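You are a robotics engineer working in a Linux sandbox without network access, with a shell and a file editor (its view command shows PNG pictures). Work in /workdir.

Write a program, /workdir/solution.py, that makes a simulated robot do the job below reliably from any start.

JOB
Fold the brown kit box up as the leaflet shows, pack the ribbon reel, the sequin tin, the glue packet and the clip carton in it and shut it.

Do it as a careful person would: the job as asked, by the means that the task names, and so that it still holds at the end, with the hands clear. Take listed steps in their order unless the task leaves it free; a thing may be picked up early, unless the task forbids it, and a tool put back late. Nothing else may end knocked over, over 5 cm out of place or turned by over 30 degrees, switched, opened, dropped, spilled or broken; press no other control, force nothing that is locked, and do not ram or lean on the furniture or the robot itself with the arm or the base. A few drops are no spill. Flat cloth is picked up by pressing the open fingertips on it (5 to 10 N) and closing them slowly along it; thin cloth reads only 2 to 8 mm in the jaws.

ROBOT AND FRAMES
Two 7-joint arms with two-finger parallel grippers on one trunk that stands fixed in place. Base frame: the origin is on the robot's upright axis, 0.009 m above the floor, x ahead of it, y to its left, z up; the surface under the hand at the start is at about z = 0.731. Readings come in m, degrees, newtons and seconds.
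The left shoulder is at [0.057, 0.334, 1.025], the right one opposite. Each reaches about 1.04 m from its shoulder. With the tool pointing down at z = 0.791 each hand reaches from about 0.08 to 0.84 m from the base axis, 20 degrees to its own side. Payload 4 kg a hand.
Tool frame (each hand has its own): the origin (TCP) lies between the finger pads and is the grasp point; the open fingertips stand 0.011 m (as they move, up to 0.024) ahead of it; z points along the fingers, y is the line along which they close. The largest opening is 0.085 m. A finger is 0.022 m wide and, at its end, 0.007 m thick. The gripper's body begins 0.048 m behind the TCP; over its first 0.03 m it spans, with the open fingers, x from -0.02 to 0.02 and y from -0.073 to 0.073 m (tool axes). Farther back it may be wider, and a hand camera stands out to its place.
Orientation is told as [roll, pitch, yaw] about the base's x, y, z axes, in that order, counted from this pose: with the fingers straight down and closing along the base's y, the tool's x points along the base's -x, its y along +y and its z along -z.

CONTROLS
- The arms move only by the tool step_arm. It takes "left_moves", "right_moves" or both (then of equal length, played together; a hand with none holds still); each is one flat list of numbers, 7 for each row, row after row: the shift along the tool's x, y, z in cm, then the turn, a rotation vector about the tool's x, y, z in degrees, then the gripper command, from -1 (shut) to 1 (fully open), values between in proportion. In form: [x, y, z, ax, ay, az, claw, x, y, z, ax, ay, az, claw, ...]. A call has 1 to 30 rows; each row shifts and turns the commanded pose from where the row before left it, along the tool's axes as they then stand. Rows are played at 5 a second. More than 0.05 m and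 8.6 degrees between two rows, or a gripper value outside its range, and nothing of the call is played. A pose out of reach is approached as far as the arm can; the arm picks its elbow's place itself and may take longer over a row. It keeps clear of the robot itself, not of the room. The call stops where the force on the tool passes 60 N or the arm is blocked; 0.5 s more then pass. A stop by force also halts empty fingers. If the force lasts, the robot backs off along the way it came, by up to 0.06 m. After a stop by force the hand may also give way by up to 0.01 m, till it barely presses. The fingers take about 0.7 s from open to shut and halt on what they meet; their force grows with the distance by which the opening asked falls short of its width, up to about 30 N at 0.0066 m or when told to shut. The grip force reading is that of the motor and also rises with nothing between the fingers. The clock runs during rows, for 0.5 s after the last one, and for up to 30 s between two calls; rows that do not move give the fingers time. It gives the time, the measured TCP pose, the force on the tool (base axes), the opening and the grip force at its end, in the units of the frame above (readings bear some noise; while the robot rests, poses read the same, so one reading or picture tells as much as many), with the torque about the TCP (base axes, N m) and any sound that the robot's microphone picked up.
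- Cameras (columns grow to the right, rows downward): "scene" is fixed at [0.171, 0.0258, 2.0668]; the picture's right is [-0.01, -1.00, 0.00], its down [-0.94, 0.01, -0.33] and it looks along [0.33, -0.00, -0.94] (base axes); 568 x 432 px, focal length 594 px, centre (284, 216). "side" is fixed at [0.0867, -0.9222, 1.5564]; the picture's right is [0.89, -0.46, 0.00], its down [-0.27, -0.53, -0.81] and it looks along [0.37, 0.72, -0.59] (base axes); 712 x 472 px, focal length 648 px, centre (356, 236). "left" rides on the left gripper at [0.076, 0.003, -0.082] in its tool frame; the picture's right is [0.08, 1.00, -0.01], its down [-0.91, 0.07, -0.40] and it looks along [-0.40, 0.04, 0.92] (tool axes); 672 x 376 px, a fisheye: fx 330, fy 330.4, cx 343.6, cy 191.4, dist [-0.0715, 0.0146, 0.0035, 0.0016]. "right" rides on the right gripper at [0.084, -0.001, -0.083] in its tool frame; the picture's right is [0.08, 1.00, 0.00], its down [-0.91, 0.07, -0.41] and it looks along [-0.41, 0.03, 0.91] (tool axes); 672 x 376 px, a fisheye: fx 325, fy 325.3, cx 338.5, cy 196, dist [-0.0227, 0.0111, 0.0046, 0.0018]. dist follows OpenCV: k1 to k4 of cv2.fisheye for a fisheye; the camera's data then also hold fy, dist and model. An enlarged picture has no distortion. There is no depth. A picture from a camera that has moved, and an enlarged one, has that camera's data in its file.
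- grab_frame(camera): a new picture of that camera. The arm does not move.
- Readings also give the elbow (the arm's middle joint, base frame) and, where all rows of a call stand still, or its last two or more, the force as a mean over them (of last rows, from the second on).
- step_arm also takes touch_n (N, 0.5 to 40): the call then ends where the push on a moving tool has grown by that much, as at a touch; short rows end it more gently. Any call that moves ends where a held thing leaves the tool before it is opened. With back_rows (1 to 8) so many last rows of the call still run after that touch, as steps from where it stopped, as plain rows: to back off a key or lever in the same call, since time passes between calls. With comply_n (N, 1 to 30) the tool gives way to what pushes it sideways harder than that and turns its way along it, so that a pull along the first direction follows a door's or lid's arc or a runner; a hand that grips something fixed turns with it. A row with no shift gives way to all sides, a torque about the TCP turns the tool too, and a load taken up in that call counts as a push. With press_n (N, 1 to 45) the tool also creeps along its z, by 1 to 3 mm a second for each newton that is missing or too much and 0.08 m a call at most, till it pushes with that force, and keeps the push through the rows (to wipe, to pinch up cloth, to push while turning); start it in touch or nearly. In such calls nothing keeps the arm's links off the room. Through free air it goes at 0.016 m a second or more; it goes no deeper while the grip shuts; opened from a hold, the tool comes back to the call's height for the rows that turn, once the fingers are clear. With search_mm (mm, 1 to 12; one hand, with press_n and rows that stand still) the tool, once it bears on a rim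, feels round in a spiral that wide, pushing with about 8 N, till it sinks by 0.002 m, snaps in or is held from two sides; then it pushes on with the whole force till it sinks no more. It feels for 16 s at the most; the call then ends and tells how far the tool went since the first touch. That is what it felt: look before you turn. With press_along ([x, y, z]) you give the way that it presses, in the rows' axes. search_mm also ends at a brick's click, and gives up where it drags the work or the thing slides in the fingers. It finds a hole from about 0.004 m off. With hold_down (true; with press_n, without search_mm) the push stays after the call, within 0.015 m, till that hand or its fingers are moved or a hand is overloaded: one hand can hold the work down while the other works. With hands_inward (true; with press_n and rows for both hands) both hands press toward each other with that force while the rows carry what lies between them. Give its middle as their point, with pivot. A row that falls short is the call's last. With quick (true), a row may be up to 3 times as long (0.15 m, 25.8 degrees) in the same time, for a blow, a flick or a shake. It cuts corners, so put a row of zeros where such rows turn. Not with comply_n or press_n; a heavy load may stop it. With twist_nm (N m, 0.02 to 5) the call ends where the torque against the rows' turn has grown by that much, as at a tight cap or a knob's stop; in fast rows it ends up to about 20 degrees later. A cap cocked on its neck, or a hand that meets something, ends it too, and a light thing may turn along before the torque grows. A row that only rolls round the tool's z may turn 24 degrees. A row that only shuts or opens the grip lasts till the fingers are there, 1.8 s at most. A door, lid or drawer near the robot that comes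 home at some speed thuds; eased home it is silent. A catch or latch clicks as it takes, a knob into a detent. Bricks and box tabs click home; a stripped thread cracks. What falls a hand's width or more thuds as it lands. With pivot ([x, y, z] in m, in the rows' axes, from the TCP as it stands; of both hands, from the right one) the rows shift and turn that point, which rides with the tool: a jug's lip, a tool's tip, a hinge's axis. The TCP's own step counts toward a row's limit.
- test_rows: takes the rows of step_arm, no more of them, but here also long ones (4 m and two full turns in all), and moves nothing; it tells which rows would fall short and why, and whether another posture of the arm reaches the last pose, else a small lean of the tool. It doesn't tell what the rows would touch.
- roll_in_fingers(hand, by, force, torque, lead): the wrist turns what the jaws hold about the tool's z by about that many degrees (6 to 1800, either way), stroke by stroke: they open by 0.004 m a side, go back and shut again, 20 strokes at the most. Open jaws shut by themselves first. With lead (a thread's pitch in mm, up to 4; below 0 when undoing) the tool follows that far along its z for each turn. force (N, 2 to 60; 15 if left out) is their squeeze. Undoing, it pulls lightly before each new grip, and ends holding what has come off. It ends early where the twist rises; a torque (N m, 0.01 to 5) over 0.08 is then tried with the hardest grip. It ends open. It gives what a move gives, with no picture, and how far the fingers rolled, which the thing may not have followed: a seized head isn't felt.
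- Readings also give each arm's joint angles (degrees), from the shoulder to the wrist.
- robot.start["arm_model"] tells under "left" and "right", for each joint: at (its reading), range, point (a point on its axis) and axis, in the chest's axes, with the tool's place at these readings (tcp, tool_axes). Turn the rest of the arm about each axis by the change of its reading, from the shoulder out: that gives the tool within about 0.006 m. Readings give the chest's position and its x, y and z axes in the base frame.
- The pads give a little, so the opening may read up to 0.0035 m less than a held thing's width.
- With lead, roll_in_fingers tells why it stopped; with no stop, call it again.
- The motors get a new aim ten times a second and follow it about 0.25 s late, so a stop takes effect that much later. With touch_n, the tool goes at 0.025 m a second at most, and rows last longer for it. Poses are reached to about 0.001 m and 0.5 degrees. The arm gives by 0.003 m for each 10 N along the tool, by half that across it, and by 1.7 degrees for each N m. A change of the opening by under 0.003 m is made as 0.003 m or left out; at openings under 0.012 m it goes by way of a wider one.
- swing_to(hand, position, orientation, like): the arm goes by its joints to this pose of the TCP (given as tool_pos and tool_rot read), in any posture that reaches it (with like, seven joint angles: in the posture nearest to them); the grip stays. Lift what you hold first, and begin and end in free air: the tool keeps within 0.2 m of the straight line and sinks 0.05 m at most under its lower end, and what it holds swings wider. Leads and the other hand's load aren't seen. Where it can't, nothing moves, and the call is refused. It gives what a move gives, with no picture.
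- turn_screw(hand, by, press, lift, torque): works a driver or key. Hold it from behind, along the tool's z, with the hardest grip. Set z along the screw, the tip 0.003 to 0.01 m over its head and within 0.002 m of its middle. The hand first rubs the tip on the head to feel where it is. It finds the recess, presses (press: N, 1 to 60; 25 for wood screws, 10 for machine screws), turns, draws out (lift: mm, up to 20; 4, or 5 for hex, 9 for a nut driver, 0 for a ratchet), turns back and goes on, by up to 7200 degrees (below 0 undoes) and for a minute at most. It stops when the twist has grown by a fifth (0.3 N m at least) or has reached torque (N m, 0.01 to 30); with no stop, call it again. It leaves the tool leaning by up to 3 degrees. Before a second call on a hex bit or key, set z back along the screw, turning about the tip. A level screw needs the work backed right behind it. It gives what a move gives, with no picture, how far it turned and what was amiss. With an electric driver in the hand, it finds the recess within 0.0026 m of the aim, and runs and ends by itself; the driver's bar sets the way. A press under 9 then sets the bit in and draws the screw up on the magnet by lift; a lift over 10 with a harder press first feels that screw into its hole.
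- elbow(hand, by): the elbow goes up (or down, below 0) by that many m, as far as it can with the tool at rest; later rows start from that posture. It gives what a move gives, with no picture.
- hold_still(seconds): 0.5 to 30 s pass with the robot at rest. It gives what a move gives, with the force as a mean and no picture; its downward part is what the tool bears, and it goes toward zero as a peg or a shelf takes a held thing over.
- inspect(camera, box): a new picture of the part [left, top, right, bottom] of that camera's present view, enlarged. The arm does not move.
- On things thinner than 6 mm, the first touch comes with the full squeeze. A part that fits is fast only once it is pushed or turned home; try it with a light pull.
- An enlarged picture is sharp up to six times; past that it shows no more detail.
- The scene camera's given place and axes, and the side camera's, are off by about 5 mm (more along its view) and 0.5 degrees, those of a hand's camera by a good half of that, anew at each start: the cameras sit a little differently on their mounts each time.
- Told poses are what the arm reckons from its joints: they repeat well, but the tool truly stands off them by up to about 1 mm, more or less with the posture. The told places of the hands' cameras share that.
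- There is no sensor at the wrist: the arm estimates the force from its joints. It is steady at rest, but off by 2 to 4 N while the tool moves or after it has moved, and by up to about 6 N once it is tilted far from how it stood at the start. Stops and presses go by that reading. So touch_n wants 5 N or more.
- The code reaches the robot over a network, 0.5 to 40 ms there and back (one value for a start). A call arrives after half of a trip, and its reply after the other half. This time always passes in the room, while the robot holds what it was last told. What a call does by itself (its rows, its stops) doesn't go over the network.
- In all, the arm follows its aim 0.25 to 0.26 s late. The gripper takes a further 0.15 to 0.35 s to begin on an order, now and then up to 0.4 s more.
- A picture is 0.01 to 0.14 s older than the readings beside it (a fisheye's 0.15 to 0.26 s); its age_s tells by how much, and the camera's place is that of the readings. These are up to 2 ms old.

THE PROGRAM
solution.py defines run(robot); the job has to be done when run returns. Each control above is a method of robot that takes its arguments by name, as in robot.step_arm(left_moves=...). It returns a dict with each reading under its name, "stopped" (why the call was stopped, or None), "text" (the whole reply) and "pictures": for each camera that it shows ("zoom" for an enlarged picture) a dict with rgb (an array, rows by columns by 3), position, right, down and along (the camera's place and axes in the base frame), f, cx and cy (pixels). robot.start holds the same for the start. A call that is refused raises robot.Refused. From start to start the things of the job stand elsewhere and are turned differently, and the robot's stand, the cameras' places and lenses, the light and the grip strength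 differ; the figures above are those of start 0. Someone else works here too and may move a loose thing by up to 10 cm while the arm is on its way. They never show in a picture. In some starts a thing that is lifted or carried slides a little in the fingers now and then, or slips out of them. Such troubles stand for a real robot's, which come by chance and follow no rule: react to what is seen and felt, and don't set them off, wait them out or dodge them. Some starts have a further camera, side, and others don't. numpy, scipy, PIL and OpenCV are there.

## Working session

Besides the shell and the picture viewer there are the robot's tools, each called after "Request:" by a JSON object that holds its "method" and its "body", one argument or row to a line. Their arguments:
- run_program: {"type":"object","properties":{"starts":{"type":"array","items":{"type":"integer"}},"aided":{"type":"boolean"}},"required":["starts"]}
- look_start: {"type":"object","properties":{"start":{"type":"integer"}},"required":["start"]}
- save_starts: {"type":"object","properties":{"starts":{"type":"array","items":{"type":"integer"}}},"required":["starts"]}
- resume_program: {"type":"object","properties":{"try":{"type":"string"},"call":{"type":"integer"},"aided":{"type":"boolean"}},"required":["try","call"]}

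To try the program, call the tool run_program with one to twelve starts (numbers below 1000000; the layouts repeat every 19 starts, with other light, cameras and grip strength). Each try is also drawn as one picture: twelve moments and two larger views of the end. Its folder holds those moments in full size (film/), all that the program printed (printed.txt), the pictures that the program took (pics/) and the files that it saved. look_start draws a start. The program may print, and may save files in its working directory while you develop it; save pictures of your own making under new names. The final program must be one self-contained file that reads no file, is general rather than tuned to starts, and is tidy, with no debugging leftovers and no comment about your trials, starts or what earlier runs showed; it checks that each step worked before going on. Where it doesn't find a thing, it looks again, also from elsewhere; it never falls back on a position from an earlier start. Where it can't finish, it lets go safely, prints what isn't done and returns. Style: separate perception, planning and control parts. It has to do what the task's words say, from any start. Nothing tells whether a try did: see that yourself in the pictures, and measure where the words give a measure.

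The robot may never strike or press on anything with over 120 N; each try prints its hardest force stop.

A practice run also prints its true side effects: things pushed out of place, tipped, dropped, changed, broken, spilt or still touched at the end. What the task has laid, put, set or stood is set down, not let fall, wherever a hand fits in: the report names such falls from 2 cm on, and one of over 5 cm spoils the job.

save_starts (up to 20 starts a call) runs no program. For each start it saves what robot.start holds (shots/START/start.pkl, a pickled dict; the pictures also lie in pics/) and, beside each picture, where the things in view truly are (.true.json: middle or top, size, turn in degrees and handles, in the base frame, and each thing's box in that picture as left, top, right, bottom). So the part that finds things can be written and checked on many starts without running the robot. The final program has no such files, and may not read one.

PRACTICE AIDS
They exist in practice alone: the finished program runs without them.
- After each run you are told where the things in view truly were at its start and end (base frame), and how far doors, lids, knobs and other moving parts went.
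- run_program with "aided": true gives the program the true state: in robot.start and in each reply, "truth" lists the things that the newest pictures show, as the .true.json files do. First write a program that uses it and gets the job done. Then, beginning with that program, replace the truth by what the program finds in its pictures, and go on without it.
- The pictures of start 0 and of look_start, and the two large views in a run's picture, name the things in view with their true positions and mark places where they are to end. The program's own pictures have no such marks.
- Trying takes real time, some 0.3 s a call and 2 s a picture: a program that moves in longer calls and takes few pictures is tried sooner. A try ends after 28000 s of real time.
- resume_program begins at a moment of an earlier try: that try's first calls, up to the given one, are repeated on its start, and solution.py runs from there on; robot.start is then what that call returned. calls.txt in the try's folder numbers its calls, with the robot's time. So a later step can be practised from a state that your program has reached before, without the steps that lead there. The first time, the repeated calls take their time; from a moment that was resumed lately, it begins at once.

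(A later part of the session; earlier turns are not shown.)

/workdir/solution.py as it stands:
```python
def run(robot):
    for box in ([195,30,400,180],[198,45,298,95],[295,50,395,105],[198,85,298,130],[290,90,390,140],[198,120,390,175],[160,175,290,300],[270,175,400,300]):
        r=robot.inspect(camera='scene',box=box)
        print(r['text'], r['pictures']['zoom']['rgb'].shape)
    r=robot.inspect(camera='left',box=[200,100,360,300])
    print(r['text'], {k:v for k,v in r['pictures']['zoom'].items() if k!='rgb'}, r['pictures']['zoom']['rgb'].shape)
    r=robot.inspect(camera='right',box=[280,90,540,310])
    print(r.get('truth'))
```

Request:
{"method": "run_program", "body": {
  "starts": [0],
  "aided": true
}}

```text
start 0: the program ran to its end; ended at 0 s after 10 calls; force stops 0; side effects: none; picture: runs/002_start0/film.png
truly, at the start (base frame, m): brown kit box middle [0.594, 0.102, 0.732], turned 177.0 degrees; ribbon reel middle [0.512, 0.345, 0.74], turned -66.0 degrees; brown kit box inside top [0.594, 0.1, 0.734], turned 177.0 degrees; sequin tin middle [0.617, 0.333, 0.74], turned -93.0 degrees; glue packet middle [0.485, -0.352, 0.74], turned -113.0 degrees; clip carton middle [0.649, -0.341, 0.739], turned -75.0 degrees; brown kit box lid flap middle [0.58, -0.215, 0.732], turned to 0.0 degrees (shut 90.0, open 0.0); brown kit box right lid wing middle [0.489, -0.113, 0.732], turned to 0.0 degrees (shut 90.0, open 0.0); brown kit box lid middle [0.585, -0.114, 0.732], turned to 0.0 degrees (shut 90.0, open 0.0); brown kit box right front ear middle [0.494, 0.219, 0.732], turned to -0.0 degrees (shut 90.0, open 0.0); brown kit box left lid wing middle [0.68, -0.121, 0.732], turned to 0.0 degrees (shut 90.0, open 0.0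); brown kit box right back ear middle [0.484, -0.003, 0.732], turned to 0.0 degrees (shut 90.0, open 0.0); brown kit box inner wall middle [0.602, 0.267, 0.732], turned to 0.0 degrees (shut 90.0, open 0.0); brown kit box wall top middle [0.6, 0.24, 0.732], turned to -0.0 degrees (shut 90.0, open 0.0); brown kit box back wall middle [0.589, -0.009, 0.732], turned to -0.0 degrees (shut 90.0, open 0.0); brown kit box front wall middle [0.599, 0.213, 0.732], turned to -0.0 degrees (shut 90.0, open 0.0)
truly, at the end (base frame, m): brown kit box middle [0.594, 0.102, 0.732], turned 177.0 degrees; ribbon reel middle [0.512, 0.345, 0.74], turned -66.0 degrees; brown kit box inside top [0.594, 0.1, 0.734], turned 177.0 degrees; sequin tin middle [0.617, 0.333, 0.74], turned -93.0 degrees; glue packet middle [0.485, -0.352, 0.74], turned -113.0 degrees; clip carton middle [0.649, -0.341, 0.739], turned -75.0 degrees; brown kit box lid flap middle [0.58, -0.215, 0.732], turned to 0.0 degrees (shut 90.0, open 0.0); brown kit box right lid wing middle [0.489, -0.113, 0.732], turned to 0.0 degrees (shut 90.0, open 0.0); brown kit box lid middle [0.585, -0.114, 0.732], turned to 0.0 degrees (shut 90.0, open 0.0); brown kit box right front ear middle [0.494, 0.219, 0.732], turned to -0.0 degrees (shut 90.0, open 0.0); brown kit box left lid wing middle [0.68, -0.121, 0.732], turned to 0.0 degrees (shut 90.0, open 0.0); brown kit box right back ear middle [0.484, -0.003, 0.732], turned to 0.0 degrees (shut 90.0, open 0.0); brown kit box inner wall middle [0.602, 0.267, 0.732], turned to 0.0 degrees (shut 90.0, open 0.0); brown kit box wall top middle [0.6, 0.24, 0.732], turned to -0.0 degrees (shut 90.0, open 0.0); brown kit box back wall middle [0.589, -0.009, 0.732], turned to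 -0.0 degrees (shut 90.0, open 0.0); brown kit box front wall middle [0.599, 0.213, 0.732], turned to -0.0 degrees (shut 90.0, open 0.0)
truly, parts that move: brown kit box lid flap turns from 90 (shut) to 0 (open) degrees: 0 at the start, 0 to 0 on the way, 0 at the end; brown kit box right lid wing turns from 90 (shut) to 0 (open) degrees: 0 at the start, 0 to 0 on the way, 0 at the end; brown kit box lid turns from 90 (shut) to 0 (open) degrees: 0 at the start, 0 to 0 on the way, 0 at the end; brown kit box right front ear turns from 90 (shut) to 0 (open) degrees: -0 at the start, -0 to -0 on the way, -0 at the end; brown kit box left lid wing turns from 90 (shut) to 0 (open) degrees: 0 at the start, 0 to 0 on the way, 0 at the end; brown kit box right back ear turns from 90 (shut) to 0 (open) degrees: 0 at the start, 0 to 0 on the way, 0 at the end; brown kit box inner wall turns from 90 (shut) to 0 (open) degrees: 0 at the start, 0 to 0 on the way, 0 at the end; brown kit box wall top turns from 90 (shut) to 0 (open) degrees: -0 at the start, -0 to -0 on the way, -0 at the end
', 'centre': [0.617, 0.333, 0.74], 'size': [0.051, 0.051, 0.019], 'yaw': -93.0, 'tilt': 0, 'foot_top_z': [0.731, 0.749]}, {'name': 'glue packet', 'centre': [0.485, -0.352, 0.74], 'size': [0.047, 0.038, 0.019], 'yaw': -113.0, 'tilt': 0, 'foot_top_z': [0.731, 0.75]}, {'name': 'clip carton', 'centre': [0.649, -0.341, 0.739], 'size': [0.051, 0.033, 0.018], 'yaw': -75.0, 'tilt': 0, 'foot_top_z': [0.731, 0.748]}, {'name': 'brown kit box lid flap', 'centre': [0.58, -0.215, 0.732], 'handles': [[0.579, -0.227, 0.732]], 'moves': 'turns', 'axis': [-1.0, 0.04, 0.0], 'pivot': [0.581, -0.195, 0.732], 'now': 0.0, 'shut_open': [90.0, 0.0]}, {'name': 'brown kit box right lid wing', 'centre': [0.489, -0.113,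 0.732], 'handles': [[0.475, -0.123, 0.732]], 'moves': 'turns', 'axis': [0.04, 1.0, 0.0], 'pivot': [0.508, -0.111, 0.732], 'now': 0.0, 'shut_open': [90.0, 0.0]}, {'name': 'brown kit box lid', 'centre': [0.585, -0.114, 0.732], 'moves': 'turns', 'axis': [-1.0, 0.04, 0.0], 'pivot': [0.588, -0.032, 0.732], 'now': 0.0, 'shut_open': [90.0, 0.0]}, {'name': 'brown kit box right front ear', 'centre': [0.494, 0.219, 0.732], 'handles': [[0.499, 0.242, 0.732]], 'moves': 'turns', 'axis': [1.0, -0.04, 0.0], 'pivot': [0.492, 0.19, 0.732], 'now': -0.0, 'shut_open': [90.0, 0.0]}, {'name': 'brown kit box left lid wing', 'centre': [0.68, -0.121, 0.732], 'handles': [[0.693, -0.133, 0.732]], 'moves': 'turns', 'axis': [-0.04, -1.0, 0.0], 'pivot': [0.661, -0.117, 0.732], 'now': 0.0, 'shut_open': [90.0, 0.0]}, {'name': 'brown kit box right back ear', 'centre': [0.484, -0.003, 0.732], 'handles': [[0.487, -0.024, 0.732]], 'moves': 'turns', 'axis': [-1.0, 0.04, 0.0], 'pivot': [0.484, 0.024, 0.732], 'now': 0.0, 'shut_open': [90.0, 0.0]}, {'name': 'brown kit box inner wall', 'centre': [0.602, 0.267, 0.732], 'handles': [[0.602, 0.283, 0.732]], 'moves': 'turns', 'axis': [1.0, -0.04, 0.0], 'pivot': [0.601, 0.243, 0.732], 'now': 0.0, 'shut_open': [90.0, 0.0]}, {'name': 'brown kit box wall top', 'centre': [0.6, 0.24, 0.732], 'moves': 'turns', 'axis': [1.0, -0.04, 0.0], 'pivot': [0.6, 0.237, 0.732], 'now': -0.0, 'shut_open': [90.0, 0.0]}, {'name': 'brown kit box back wall', 'centre': [0.589, -0.009, 0.732], 'moves': 'turns', 'axis': [-1.0, 0.04, 0.0], 'pivot': [0.59, 0.016, 0.732], 'now': -0.0, 'shut_open': [90.0, 0.0]}, {'name': 'brown kit box front wall', 'centre': [0.599, 0.213, 0.732], 'moves': 'turns', 'axis': [1.0, -0.04, 0.0], 'pivot': [0.598, 0.189, 0.732], 'now': -0.0, 'shut_open': [90.0, 0.0]}]
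```

```bash
cd /workdir && ls -R runs/002_start0 | head -60; cut -c1-400 runs/002_start0/printed.txt | head -20; cat runs/002_start0/calls.txt
```

```text
runs/002_start0:
calls.txt
film
film.png
pics
printed.txt
solution.py

runs/002_start0/film:
00_0s.png
01_0s.png
02_0s.png
03_0s.png
04_0s.png
05_0s.png
06_0s.png
07_0s.png
08_0s.png
09_0s.png
10_0s.png
11_0s.png

runs/002_start0/pics:
000_left.json
000_left.png
000_right.json
000_right.png
000_scene.json
000_scene.png
000_side.json
000_side.png
001_zoom.json
001_zoom.png
002_zoom.json
002_zoom.png
003_zoom.json
003_zoom.png
004_zoom.json
004_zoom.png
005_zoom.json
005_zoom.png
006_zoom.json
006_zoom.png
007_zoom.json
007_zoom.png
008_zoom.json
008_zoom.png
009_zoom.json
009_zoom.png
010_zoom.json
010_zoom.png
2.77 times; it has an f, cx and cy of its own (432, 568, 3)
5.68 times; it has an f, cx and cy of its own (432, 568, 3)
5.68 times; it has an f, cx and cy of its own (432, 568, 3)
5.68 times; it has an f, cx and cy of its own (432, 568, 3)
5.68 times; it has an f, cx and cy of its own (432, 568, 3)
2.96 times; it has an f, cx and cy of its own (432, 568, 3)
3.46 times; it has an f, cx and cy of its own (432, 568, 3)
3.46 times; it has an f, cx and cy of its own (432, 568, 3)
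2.97 times; it has an f, cx and cy of its own {'position': array([0.3872, 0.2859, 1.0943]), 'right': array([-0.0802,  0.9968,  0.0098]), 'down': array([0.9119, 0.0693, 0.4046]), 'along': array([ 0.4025,  0.0414, -0.9145]), 'f': 979.2, 'cx': 553.7, 'cy': 304.3, 'age_s': 0.203} (672, 672, 3)
[{'name': 'brown kit box', 'centre': [0.594, 0.102, 0.732], 'size': [0.163, 0.173, 0.003], 'yaw': 177.0, 'tilt': 0, 'foot_top_z': [0.731, 0.734]}, {'name': 'ribbon reel', 'centre': [0.512, 0.345, 0.74], 'size': [0.053, 0.053, 0.018], 'yaw': -66.0, 'tilt': 0, 'foot_top_z': [0.731, 0.749]}, {'name': 'brown kit box inside', 'top': [0.594, 0.1, 0.734], 'size': [0.136, 0.136], 'yaw': 177.0}, {'name': '
1 0.1 s inspect
2 0.1 s inspect
3 0.1 s inspect
4 0.2 s inspect
5 0.2 s inspect
6 0.3 s inspect
7 0.3 s inspect
8 0.3 s inspect
9 0.4 s inspect
10 0.5 s inspect
```

```bash
cd /workdir && cat > mont.py <<'E'
import sys
from PIL import Image
def mont(files,out,cols=3,scale=1.0):
    ims=[Image.open(f).convert('RGB') for f in files]
    if scale!=1: ims=[i.resize((int(i.width*scale),int(i.height*scale)),Image.LANCZOS) for i in ims]
    w=max(i.width for i in ims);h=max(i.height for i in ims)
    rows=(len(ims)+cols-1)//cols
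    W=Image.new('RGB',(w*min(cols,len(ims)),h*rows))
    for k,i in enumerate(ims): W.paste(i,(w*(k%cols),h*(k//cols)))
    W.save(out)
if __name__=='__main__':
    mont(sys.argv[4:],sys.argv[1],int(sys.argv[2]),float(sys.argv[3]))
E
python3 mont.py pics/a.png 2 1.5 runs/002_start0/pics/00[2-5]_zoom.png; python3 mont.py pics/b.png 2 1.2 runs/002_start0/pics/00[7-9]_zoom.png runs/002_start0/pics/010_zoom.png
```

```text
(no output)
```

View /workdir/pics/a.png

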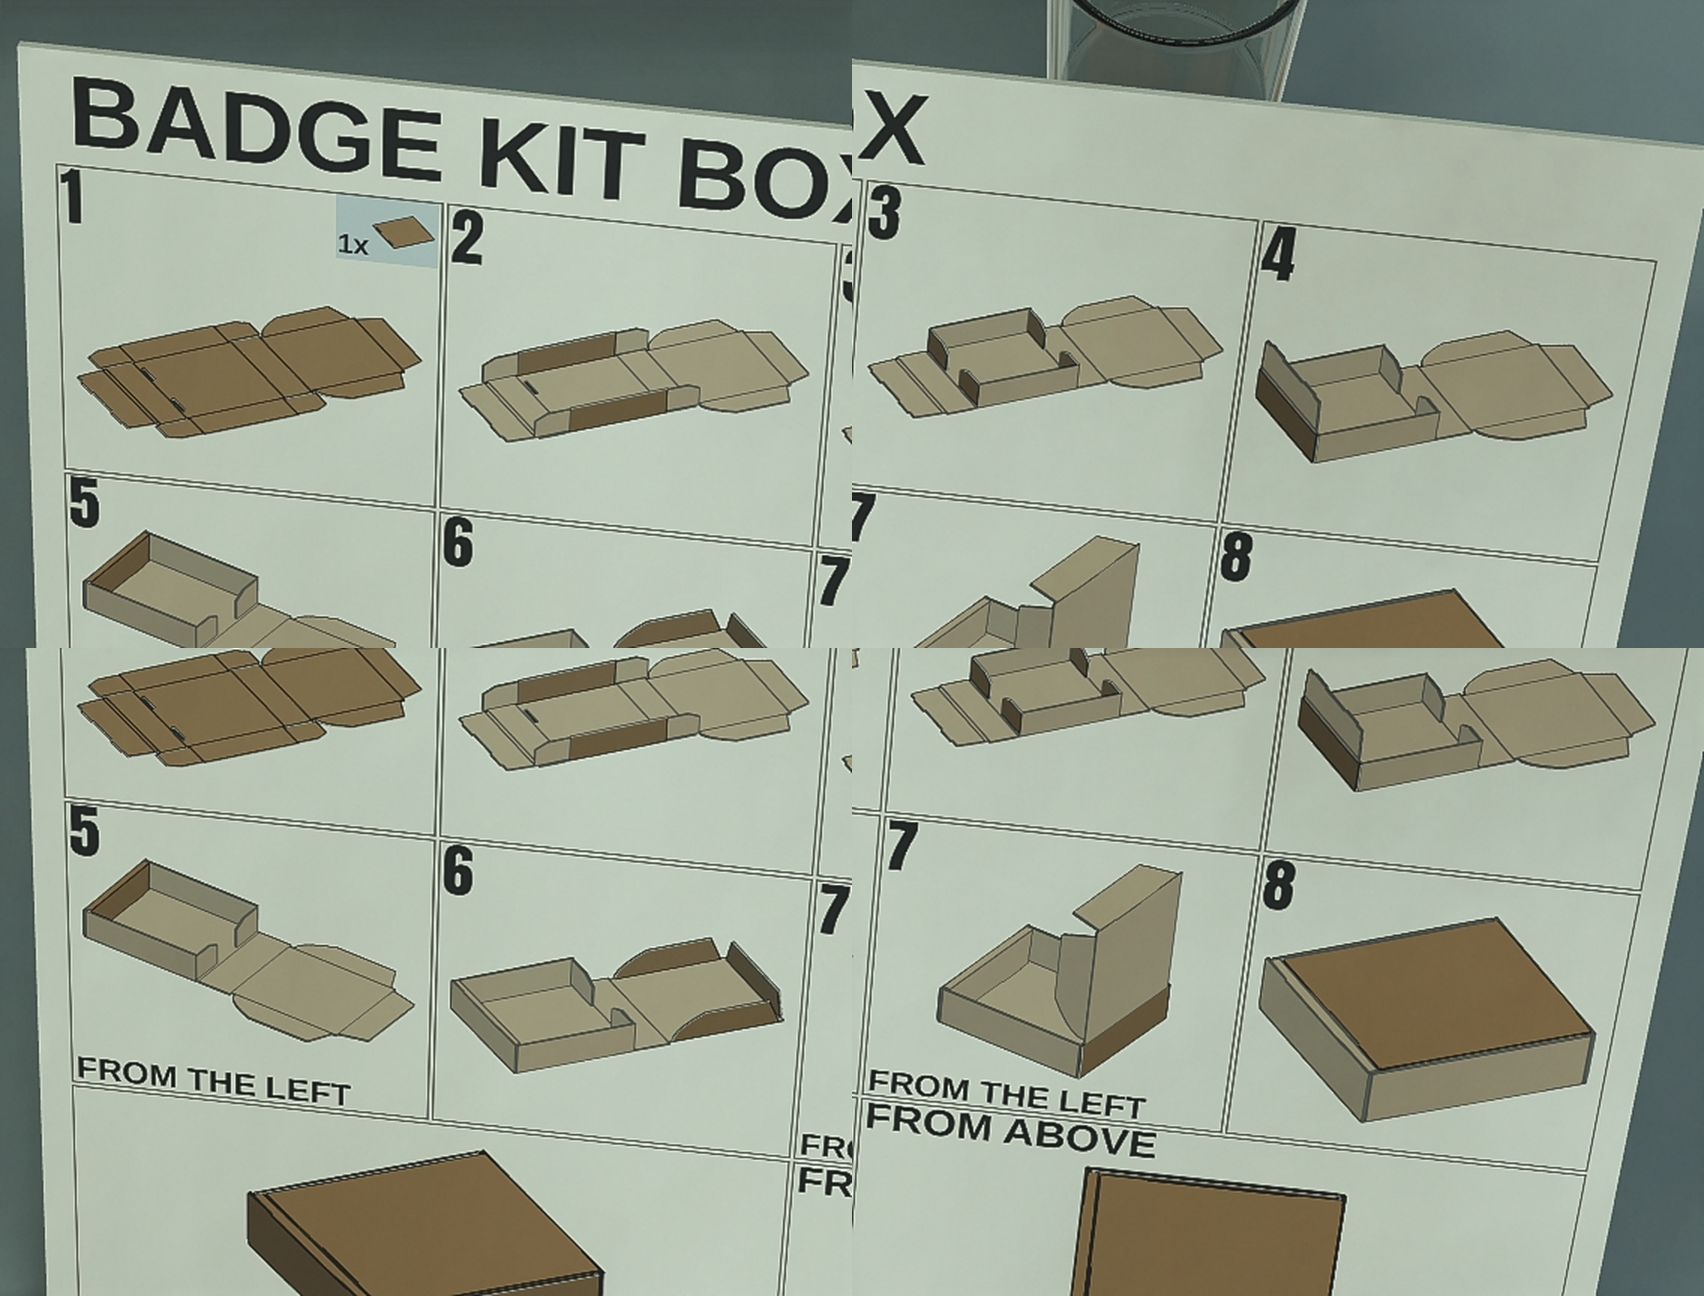

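View /workdir/pics/b.png

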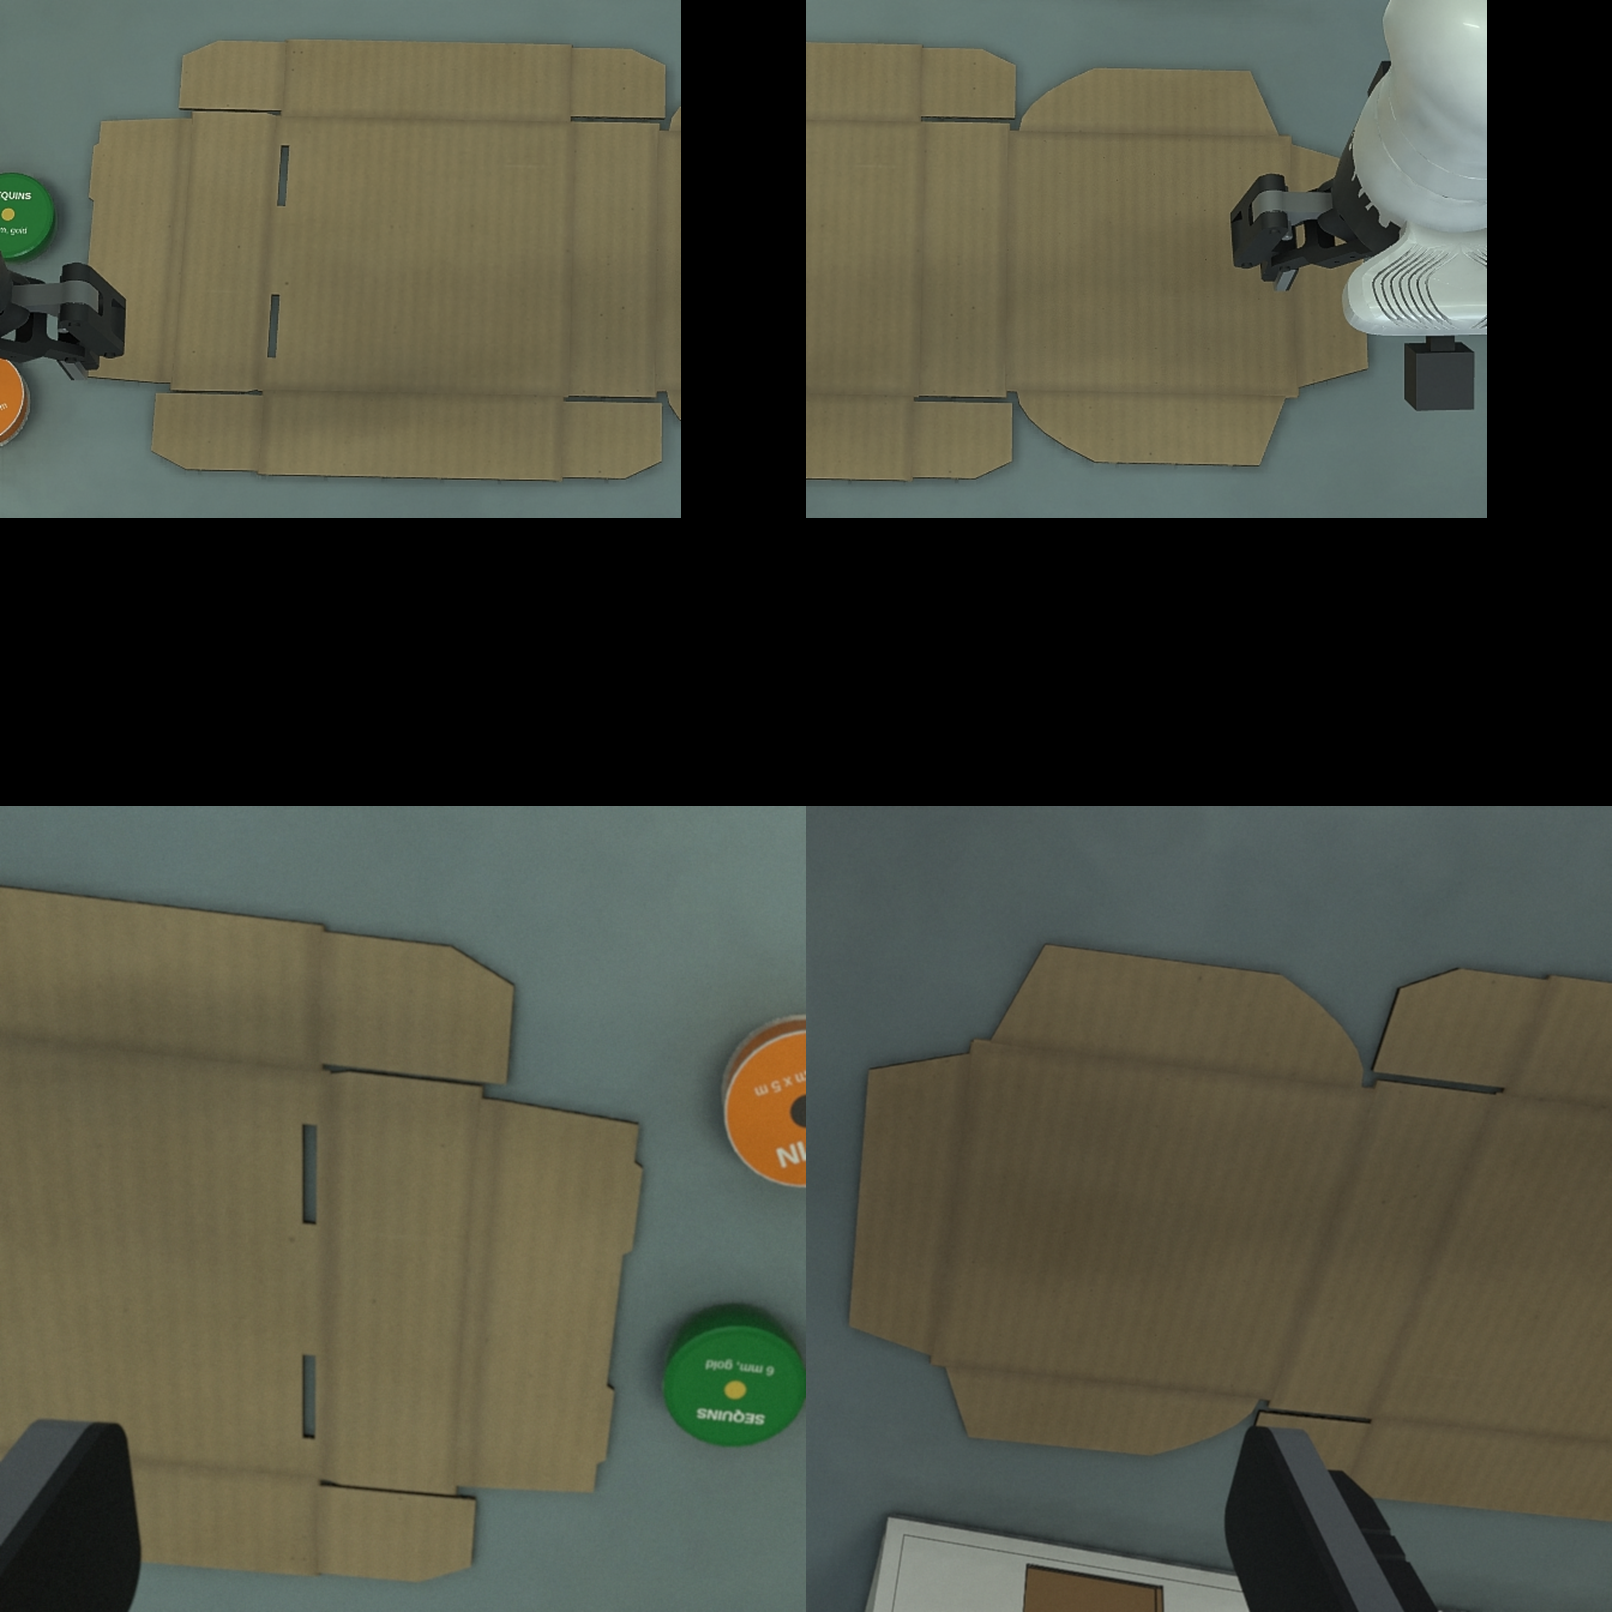

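```bash
mkdir -p /workdir/dev && cd /workdir && cat > dev/lib0.py <<'E'
import numpy as np, json, pickle
from scipy.spatial.transform import Rotation as Rot
R0=np.diag([-1.,1.,-1.])
Z=np.array([0,0,1.])
def rot(axis,deg):
    a=np.asarray(axis,float); return Rot.from_rotvec(a/np.linalg.norm(a)*np.radians(deg)).as_matrix()
def rpy2R(r): return Rot.from_euler('xyz',r,degrees=True).as_matrix()@R0
def R2rpy(R): return Rot.from_matrix(R@R0).as_euler('xyz',degrees=True)
LOG=open('log.txt','w')
def log(*a):
    print(*a,file=LOG,flush=True)
def f3(v,n=4): return np.round(np.asarray(v,float),n).tolist()
class Bot:
    def __init__(s,robot):
        s.r=robot; s.last=robot.start; s.cmd={}; s.g={}; s.n=0
        for h in('left','right'):
            s.sync(h); s.g[h]=float(np.clip(s.last[h+'_width']/0.085*2-1,-1,1))
            if s.g[h]<-0.85: s.g[h]=-1.
    def pose(s,h): return np.array(s.last[h+'_tool_pos'],float),rpy2R(s.last[h+'_tool_rot'])
    def sync(s,h): s.cmd[h]=s.pose(h)
    def force(s,h): return np.array(s.last[h+'_wrist_force'])
    def interp(s,h,way,step=0.03,ang=7):
        p,R=s.cmd[h]; g=s.g[h]; out=[]
        for w in way:
            q=p if w[0] is None else np.asarray(w[0],float); Q=R if len(w)<2 or w[1] is None else w[1]
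            gg=g if len(w)<3 or w[2] is None else w[2]/0.085*2-1
            rv=Rot.from_matrix(R.T@Q).as_rotvec()
            n=max(1,int(np.ceil(max(np.linalg.norm(q-p)/step,np.degrees(np.linalg.norm(rv))/ang)-1e-6)))
            for i in range(1,n+1): out.append((p+(q-p)*i/n,R@Rot.from_rotvec(rv*i/n).as_matrix(),gg))
            p,R,g=q,Q,gg
        return out
    def go(s,left=None,right=None,step=0.03,ang=7,tag='',**kw):
        P={h:s.interp(h,w,step,ang) for h,w in(('left',left),('right',right)) if w is not None}
        n=max(len(v) for v in P.values())
        for v in P.values(): v+= [v[-1]]*(n-len(v))
        for a in range(0,n,30):
            args={}
            for h,v in P.items():
                p,R=s.cmd[h]; rows=[]
                for q,Q,g in v[a:a+30]:
                    rows+=list(R.T@(q-p)*100)+list(np.degrees(Rot.from_matrix(R.T@Q).as_rotvec()))+[g]
                    p,R=q,Q
                s.cmd[h]=(p,R); s.g[h]=g; args[h+'_moves']=[float(x) for x in rows]
            s.last=s.r.step_arm(**args,**kw); s.n+=1
            for h in P:
                p,R=s.pose(h)
                log(f"#{s.n} t={s.last['time']:.1f} {tag} {h[0]} p={f3(p)} err={f3((p-s.cmd[h][0])*1000,1)} F={f3(s.force(h),1)} w={s.last[h+'_width']:.4f}",s.last['stopped'] or '',s.last.get('sound',''))
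            if s.last['stopped'] or kw:
                for h in P: s.sync(h)
            if s.last['stopped']: break
        return s.last
    def mv(s,h,way,**kw): return s.go(**{h:way},**kw)
    def grab(s,c):
        s.n+=1; r=s.r.grab_frame(camera=c); log(f'#{s.n} grab {c}'); return r
    def zoom(s,c,box):
        s.n+=1; r=s.r.inspect(camera=c,box=[int(round(b)) for b in box]); log(f'#{s.n} zoom {c}'); return r
    def zoom_at(s,c,pt,half):
        cam=CAMS[c]; d=np.asarray(pt)-np.array(cam['position']); z=d@np.array(cam['along'])
        x=cam['cx']+cam['f']*(d@np.array(cam['right']))/z; y=cam['cy']+cam['f']*(d@np.array(cam['down']))/z; k=half*cam['f']/z
        return s.zoom(c,[x-k,y-k*.66,x+k,y+k*.66])
CAMS={'scene':{"position": [0.171, 0.0258, 2.0668], "right": [-0.0135, -0.9999, 0.0], "down": [-0.9441, 0.0128, -0.3295], "along": [0.3295, -0.0045, -0.9442], "f": 593.5, "cx": 284.0, "cy": 216.0},'side':{"position": [0.0867, -0.9222, 1.5564], "right": [0.8883, -0.4592, 0.0], "down": [-0.2724, -0.5269, -0.8051], "along": [0.3697, 0.7152, -0.5931], "f": 648.4, "cx": 356.0, "cy": 236.0}}
def truth(r):
    T={t['name'].replace('brown kit box ',''):t for t in r.get('truth',[])}
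    o=[]
    for k,t in T.items():
        if 'now' in t: o.append(f"{k}={t['now']:.0f}")
    if 'brown kit box' in T: b=T['brown kit box']; o.append(f"box {b['centre']} {b['yaw']} tilt {b['tilt']}")
    for e in('right front ear','right back ear'):
        if e in T: o.append(f"{e[6:8]} axis {T[e]['axis']}"); break
    log('   T:',', '.join(o)); return T
E
cat > dev/e1.py <<'E'
def run(robot):
    b=Bot(robot)
    Rd=rot([0,1,0],24)@R0
    # camera straight down
    r=b.go(left=[([0.60,0.17,0.93],Rd,0.085)],right=[([0.58,-0.14,0.93],Rd,0.085)])
    log(r['text']); log({k:v for k,v in r.items() if k not in('pictures','truth','text')}, list(r['pictures']))
    b.zoom('left',[180,30,500,350]); b.zoom('right',[180,30,500,350])
    b.go(left=[([0.42,0.17,0.80],R0,0)])
    r=b.go(left=[([0.42,0.17,0.745],R0,0)],step=0.003,touch_n=6); log(r['text'])
    r=b.go(left=[(None,)]*3); r=b.go(left=[(None,)]*3)
    p=b.cmd['left'][0]
    for dz in (-0.002,-0.004,-0.002,0,0.002,0.004,0.006):
        b.go(left=[(p+[0,0,dz],)]*3)
    b.go(left=[([0.42,0.17,0.78],),([0.56,0.15,0.78],),([0.56,0.15,0.765],)])
    r=b.go(left=[([0.56,0.15,0.745],R0,0)],step=0.002,touch_n=6)
    r=b.go(left=[(None,)]*3)
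    r=b.go(left=[(None,)]*5,press_n=12,hold_down=True); log(r['text'])
    # look at the left fingers with the right camera
    b.zoom_at('side',[0.56,0.15,0.78],0.12)
    b.go(left=[([0.56,0.15,0.92],rot(Z,90)@R0)])
    Rh=rot([1,0,0],66)@rot(Z,90)@R0
    b.go(right=[([0.56,-0.03,0.98],Rh)])
    b.zoom('right',[218,76,458,316])
    b.go(left=[(None,None,0.04)]*4)
    b.zoom('right',[218,76,458,316])
    b.go(left=[(None,None,0.085)]*4)
    b.zoom('right',[218,76,458,316])
    b.go(left=[(None,R0,0)])
    b.zoom('right',[170,26,510,366])
E
cat dev/lib0.py dev/e1.py > solution.py
```

```text
(no output)
```

Request:
{"method": "run_program", "body": {
  "starts": [0],
  "aided": true
}}

```text
start 0: the program ran to its end; ended at 40 s after 28 calls; force stops 0; side effects: none; picture: runs/003_start0/film.png
truly, at the start (base frame, m): brown kit box middle [0.594, 0.102, 0.732], turned 177.0 degrees; ribbon reel middle [0.512, 0.345, 0.74], turned -66.0 degrees; brown kit box inside top [0.594, 0.1, 0.734], turned 177.0 degrees; sequin tin middle [0.617, 0.333, 0.74], turned -93.0 degrees; glue packet middle [0.485, -0.352, 0.74], turned -113.0 degrees; clip carton middle [0.649, -0.341, 0.739], turned -75.0 degrees; brown kit box lid flap middle [0.58, -0.215, 0.732], turned to 0.0 degrees (shut 90.0, open 0.0); brown kit box right lid wing middle [0.489, -0.113, 0.732], turned to 0.0 degrees (shut 90.0, open 0.0); brown kit box lid middle [0.585, -0.114, 0.732], turned to 0.0 degrees (shut 90.0, open 0.0); brown kit box right front ear middle [0.494, 0.219, 0.732], turned to -0.0 degrees (shut 90.0, open 0.0); brown kit box left lid wing middle [0.68, -0.121, 0.732], turned to 0.0 degrees (shut 90.0, open 0.0); brown kit box right back ear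 middle [0.484, -0.003, 0.732], turned to 0.0 degrees (shut 90.0, open 0.0); brown kit box inner wall middle [0.602, 0.267, 0.732], turned to 0.0 degrees (shut 90.0, open 0.0); brown kit box wall top middle [0.6, 0.24, 0.732], turned to -0.0 degrees (shut 90.0, open 0.0); brown kit box back wall middle [0.589, -0.009, 0.732], turned to -0.0 degrees (shut 90.0, open 0.0); brown kit box front wall middle [0.599, 0.213, 0.732], turned to -0.0 degrees (shut 90.0, open 0.0)
truly, at the end (base frame, m): brown kit box middle [0.594, 0.102, 0.732], turned 177.0 degrees; ribbon reel middle [0.512, 0.345, 0.74], turned -66.0 degrees; brown kit box inside top [0.594, 0.1, 0.734], turned 177.0 degrees; sequin tin middle [0.617, 0.333, 0.74], turned -93.0 degrees; glue packet middle [0.485, -0.352, 0.74], turned -113.0 degrees; clip carton middle [0.649, -0.341, 0.739], turned -75.0 degrees; brown kit box front wall middle [0.599, 0.213, 0.732], turned to 0.0 degrees (shut 90.0, open 0.0); brown kit box right side middle [0.489, 0.107, 0.732], turned to 0.0 degrees (shut 90.0, open 0.0); brown kit box right front ear middle [0.494, 0.219, 0.732], turned to 0.0 degrees (shut 90.0, open 0.0); brown kit box wall top middle [0.601, 0.24, 0.732], turned to -0.0 degrees (shut 90.0, open 0.0); brown kit box inner wall middle [0.602, 0.267, 0.732], turned to -0.0 degrees (shut 90.0, open 0.0); brown kit box left side middle [0.7, 0.097, 0.732], turned to 0.0 degrees (shut 90.0, open 0.0); brown kit box left front ear middle [0.705, 0.21, 0.732], turned to 0.0 degrees (shut 90.0, open 0.0); brown kit box back wall middle [0.589, -0.009, 0.732], turned to -0.0 degrees (shut 90.0, open 0.0); brown kit box lid middle [0.585, -0.114, 0.732], turned to 0.0 degrees (shut 90.0, open 0.0); brown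 kit box right back ear middle [0.484, -0.003, 0.732], turned to 0.0 degrees (shut 90.0, open 0.0)
truly, parts that move: brown kit box lid flap turns from 90 (shut) to 0 (open) degrees: 0 at the start, 0 to 0 on the way, 0 at the end; brown kit box right lid wing turns from 90 (shut) to 0 (open) degrees: 0 at the start, 0 to 0 on the way, 0 at the end; brown kit box lid turns from 90 (shut) to 0 (open) degrees: 0 at the start, 0 to 0 on the way, 0 at the end; brown kit box right front ear turns from 90 (shut) to 0 (open) degrees: -0 at the start, -0 to -0 on the way, 0 at the end; brown kit box left lid wing turns from 90 (shut) to 0 (open) degrees: 0 at the start, 0 to 0 on the way, 0 at the end; brown kit box right back ear turns from 90 (shut) to 0 (open) degrees: 0 at the start, 0 to 0 on the way, 0 at the end; brown kit box inner wall turns from 90 (shut) to 0 (open) degrees: 0 at the start, 0 to 0 on the way, -0 at the end; brown kit box wall top turns from 90 (shut) to 0 (open) degrees: -0 at the start, -0 to -0 on the way, -0 at the end
```

```bash
cd /workdir; d=$(ls -d runs/* | tail -1); ls $d $d/pics; cat $d/log.txt
```

```text
runs/003_start0:
calls.txt
film
film.png
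log.txt
pics
printed.txt
solution.py

runs/003_start0/pics:
000_left.json
000_left.png
000_right.json
000_right.png
000_scene.json
000_scene.png
000_side.json
000_side.png
002_zoom.json
002_zoom.png
003_zoom.json
003_zoom.png
022_zoom.json
022_zoom.png
026_zoom.json
026_zoom.png
029_zoom.json
029_zoom.png
031_zoom.json
031_zoom.png
034_zoom.json
034_zoom.png
#1 t=2.2  l p=[0.5997, 0.1696, 0.9303] err=[-0.3, -0.4, 0.3] F=[0.8, -1.2, -0.9] w=0.0850  
#1 t=2.2  r p=[0.5798, -0.1401, 0.9303] err=[-0.2, -0.1, 0.3] F=[-0.9, 0.6, 0.7] w=0.0850  
time: 2.2
left_tool_pos: [0.5997, 0.1696, 0.9303]
left_tool_rot: [0.0, 24.2, 0.0]
left_wrist_force: [0.8, -1.2, -0.9]
left_ft_torque: [0.17, 0.09, 0.04]
left_width: 0.085
left_grip_force: 0.1
left_joint angles: [3.4, 68.3, -55.5, 28.6, 38.3, 115.5, 150.2]
left_elbow: [0.449, 0.3149, 1.1851]
right_tool_pos: [0.5798, -0.1401, 0.9303]
right_tool_rot: [-0.2, 24.0, -0.2]
right_wrist_force: [-0.9, 0.6, 0.7]
right_ft_torque: [-0.11, -0.31, 0.11]
right_width: 0.085
right_grip_force: 0.0
right_joint angles: [6.1, 63.6, -42.6, 35.5, 25.3, 109.7, 148.7]
right_elbow: [0.4338, -0.2971, 1.2159]
left joints allow a turn about the tool's z of: [30.0, -340.0]
right joints allow a turn about the tool's z of: [350.0, -30.0]
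chest position: [-0.0001, 0.0, 1.0247]
chest axes: [[1.0, 0.0, 0.0], [0.0, 1.0, 0.0], [0.0, 0.0, 1.0]]
{'stopped': None, 'time': 2.2, 'left_tool_pos': [0.5997, 0.1696, 0.9303], 'left_tool_rot': [0.0, 24.2, 0.0], 'left_wrist_force': [0.8, -1.2, -0.9], 'left_ft_torque': [0.17, 0.09, 0.04], 'left_width': 0.085, 'left_grip_force': 0.1, 'left_joint angles': [3.4, 68.3, -55.5, 28.6, 38.3, 115.5, 150.2], 'left_elbow': [0.449, 0.3149, 1.1851], 'right_tool_pos': [0.5798, -0.1401, 0.9303], 'right_tool_rot': [-0.2, 24.0, -0.2], 'right_wrist_force': [-0.9, 0.6, 0.7], 'right_ft_torque': [-0.11, -0.31, 0.11], 'right_width': 0.085, 'right_grip_force': 0.0, 'right_joint angles': [6.1, 63.6, -42.6, 35.5, 25.3, 109.7, 148.7], 'right_elbow': [0.4338, -0.2971, 1.2159], "left joints allow a turn about the tool's z of": [30.0, -340.0], "right joints allow a turn about the tool's z of": [350.0, -30.0], 'chest position': [-0.0001, 0.0, 1.0247], 'chest axes': [[1.0, 0.0, 0.0], [0.0, 1.0, 0.0], [0.0, 0.0, 1.0]]} []
#2 zoom left
#3 zoom right
#4 t=4.5  l p=[0.4194, 0.1698, 0.8] err=[-0.6, -0.2, 0.0] F=[2.4, -0.9, 0.0] w=0.0000  
#5 t=8.6  l p=[0.4199, 0.1695, 0.7548] err=[-0.1, -0.5, 9.8] F=[1.8, -0.6, 2.4] w=0.0000 stopped in row 18 (left hand): the force on the tool changed by as much as was asked; the commanded pose now lies on the row's line, as far along as the tool got 
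time: 8.6
left_tool_pos: [0.4199, 0.1695, 0.7548]
left_tool_rot: [0.0, 0.1, -0.1]
left_wrist_force: [1.8, -0.6, 2.4]
left_ft_torque: [0.18, 0.47, 0.08]
left_width: 0.0
left_grip_force: 22.8
left_joint angles: [-8.3, 51.6, -49.0, 115.3, 59.9, 43.1, 101.2]
left_elbow: [0.3819, 0.385, 1.29]
right_tool_pos: [0.5798, -0.1402, 0.9302]
right_tool_rot: [-0.2, 24.0, -0.2]
right_wrist_force: [-1.6, 0.3, -0.3]
right_ft_torque: [-0.04, -0.31, 0.13]
right_width: 0.085
right_grip_force: 0.0
right_joint angles: [6.1, 63.6, -42.6, 35.4, 25.3, 109.7, 148.7]
right_elbow: [0.434, -0.2971, 1.2149]
left joints allow a turn about the tool's z of: [80.0, -360.0]
chest position: [-0.0001, 0.0, 1.0247]
chest axes: [[1.0, 0.0, 0.0], [0.0, 1.0, 0.0], [0.0, 0.0, 1.0]]
stopped in row 18 (left hand): the force on the tool changed by as much as was asked; the commanded pose now lies on the row's line, as far along as the tool got
#6 t=9.7  l p=[0.4201, 0.1695, 0.7548] err=[0.2, 0.0, 0.0] F=[2.2, -0.9, 1.9] w=0.0000  
#7 t=10.9  l p=[0.4202, 0.1695, 0.7548] err=[0.3, 0.0, 0.0] F=[2.3, -0.8, 1.9] w=0.0000  
#8 t=12.0  l p=[0.4201, 0.1695, 0.7547] err=[0.2, 0.0, 1.9] F=[1.2, -0.2, 6.4] w=0.0000  
#9 t=13.1  l p=[0.4201, 0.1695, 0.7547] err=[0.2, 0.0, 3.9] F=[0.3, 0.3, 11.3] w=0.0000  
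#10 t=14.3  l p=[0.4201, 0.1695, 0.7547] err=[0.2, 0.0, 1.9] F=[1.2, -0.2, 6.6] w=0.0000  
#11 t=15.4  l p=[0.4201, 0.1695, 0.7548] err=[0.2, 0.0, 0.0] F=[2.3, -0.6, 1.9] w=0.0000  
#12 t=16.6  l p=[0.4203, 0.1696, 0.7566] err=[0.4, 0.1, -0.2] F=[2.3, -0.9, 0.3] w=0.0000  
#13 t=17.7  l p=[0.4203, 0.1696, 0.759] err=[0.4, 0.1, 0.2] F=[2.2, -0.9, -0.6] w=0.0000  
#14 t=18.8  l p=[0.4199, 0.1694, 0.7602] err=[0.0, -0.1, -0.6] F=[2.2, -0.9, -0.9] w=0.0000  
#15 t=20.8  l p=[0.5598, 0.1501, 0.7645] err=[-0.2, 0.1, -0.5] F=[2.5, -1.1, 0.6] w=0.0000  
#16 t=22.6  l p=[0.5608, 0.1505, 0.7577] err=[0.8, 0.5, 12.7] F=[2.3, -0.7, 1.6] w=0.0000 stopped in row 7 (left hand): the force on the tool changed by as much as was asked; the commanded pose now lies on the row's line, as far along as the tool got 
#17 t=23.8  l p=[0.5608, 0.1505, 0.7577] err=[0.0, 0.0, 0.0] F=[2.5, -0.9, 1.4] w=0.0000  
#18 t=25.3  l p=[0.5608, 0.1505, 0.7574] err=[0.0, 0.0, -0.3] F=[-0.9, 1.1, 12.1] w=0.0000  
time: 25.3
left_tool_pos: [0.5608, 0.1505, 0.7574]
left_tool_rot: [0.1, 0.0, -0.1]
left_wrist_force: [-0.9, 1.1, 12.1]
left_mean force: [-0.49, 0.79, 10.52]
left_still pressing with: 12
left_ft_torque: [0.2, 0.53, 0.06]
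left_width: 0.0
left_grip_force: 19.9
left_joint angles: [-6.8, 61.4, -50.2, 86.8, 53.1, 57.8, 121.6]
left_elbow: [0.424, 0.381, 1.23]
right_tool_pos: [0.5796, -0.1402, 0.9303]
right_tool_rot: [-0.2, 24.0, -0.2]
right_wrist_force: [-0.8, -0.2, 0.3]
right_mean force: [-0.77, -0.26, 0.33]
right_ft_torque: [0.02, -0.23, 0.19]
right_width: 0.085
right_grip_force: 0.1
right_joint angles: [6.1, 63.6, -42.6, 35.4, 25.3, 109.7, 148.7]
right_elbow: [0.4342, -0.297, 1.2148]
left joints allow a turn about the tool's z of: [60.0, -360.0]
chest position: [-0.0004, 0.0, 1.0247]
chest axes: [[1.0, 0.0, 0.0003], [0.0, 1.0, 0.0], [-0.0003, 0.0, 1.0]]
#19 zoom side
#20 t=28.5  l p=[0.5593, 0.1505, 0.9143] err=[-0.7, 0.5, -5.7] F=[2.3, 0.1, -0.4] w=0.0000  
#21 t=32.4  r p=[0.5646, -0.0556, 0.9682] err=[4.6, -25.6, -11.8] F=[-1.7, 1.9, -0.3] w=0.0850  
#22 zoom right
#23 t=34.4  l p=[0.5587, 0.1498, 0.9137] err=[-1.3, -0.2, -6.3] F=[2.3, 0.3, -0.4] w=0.0402  
#24 zoom right
#25 t=36.5  l p=[0.5587, 0.1498, 0.9137] err=[-1.3, -0.2, -6.3] F=[2.3, 0.4, -0.4] w=0.0850  
#26 zoom right
#27 t=39.7  l p=[0.5588, 0.1493, 0.9142] err=[-1.2, -0.7, -5.8] F=[2.6, -1.5, -0.4] w=0.0000  
#28 zoom right
```

```bash
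cd /workdir; python3 mont.py pics/a.png 3 0.9 runs/003_start0/pics/0{02,22,26,29,31,34}_zoom.png
```

```text
(no output)
```

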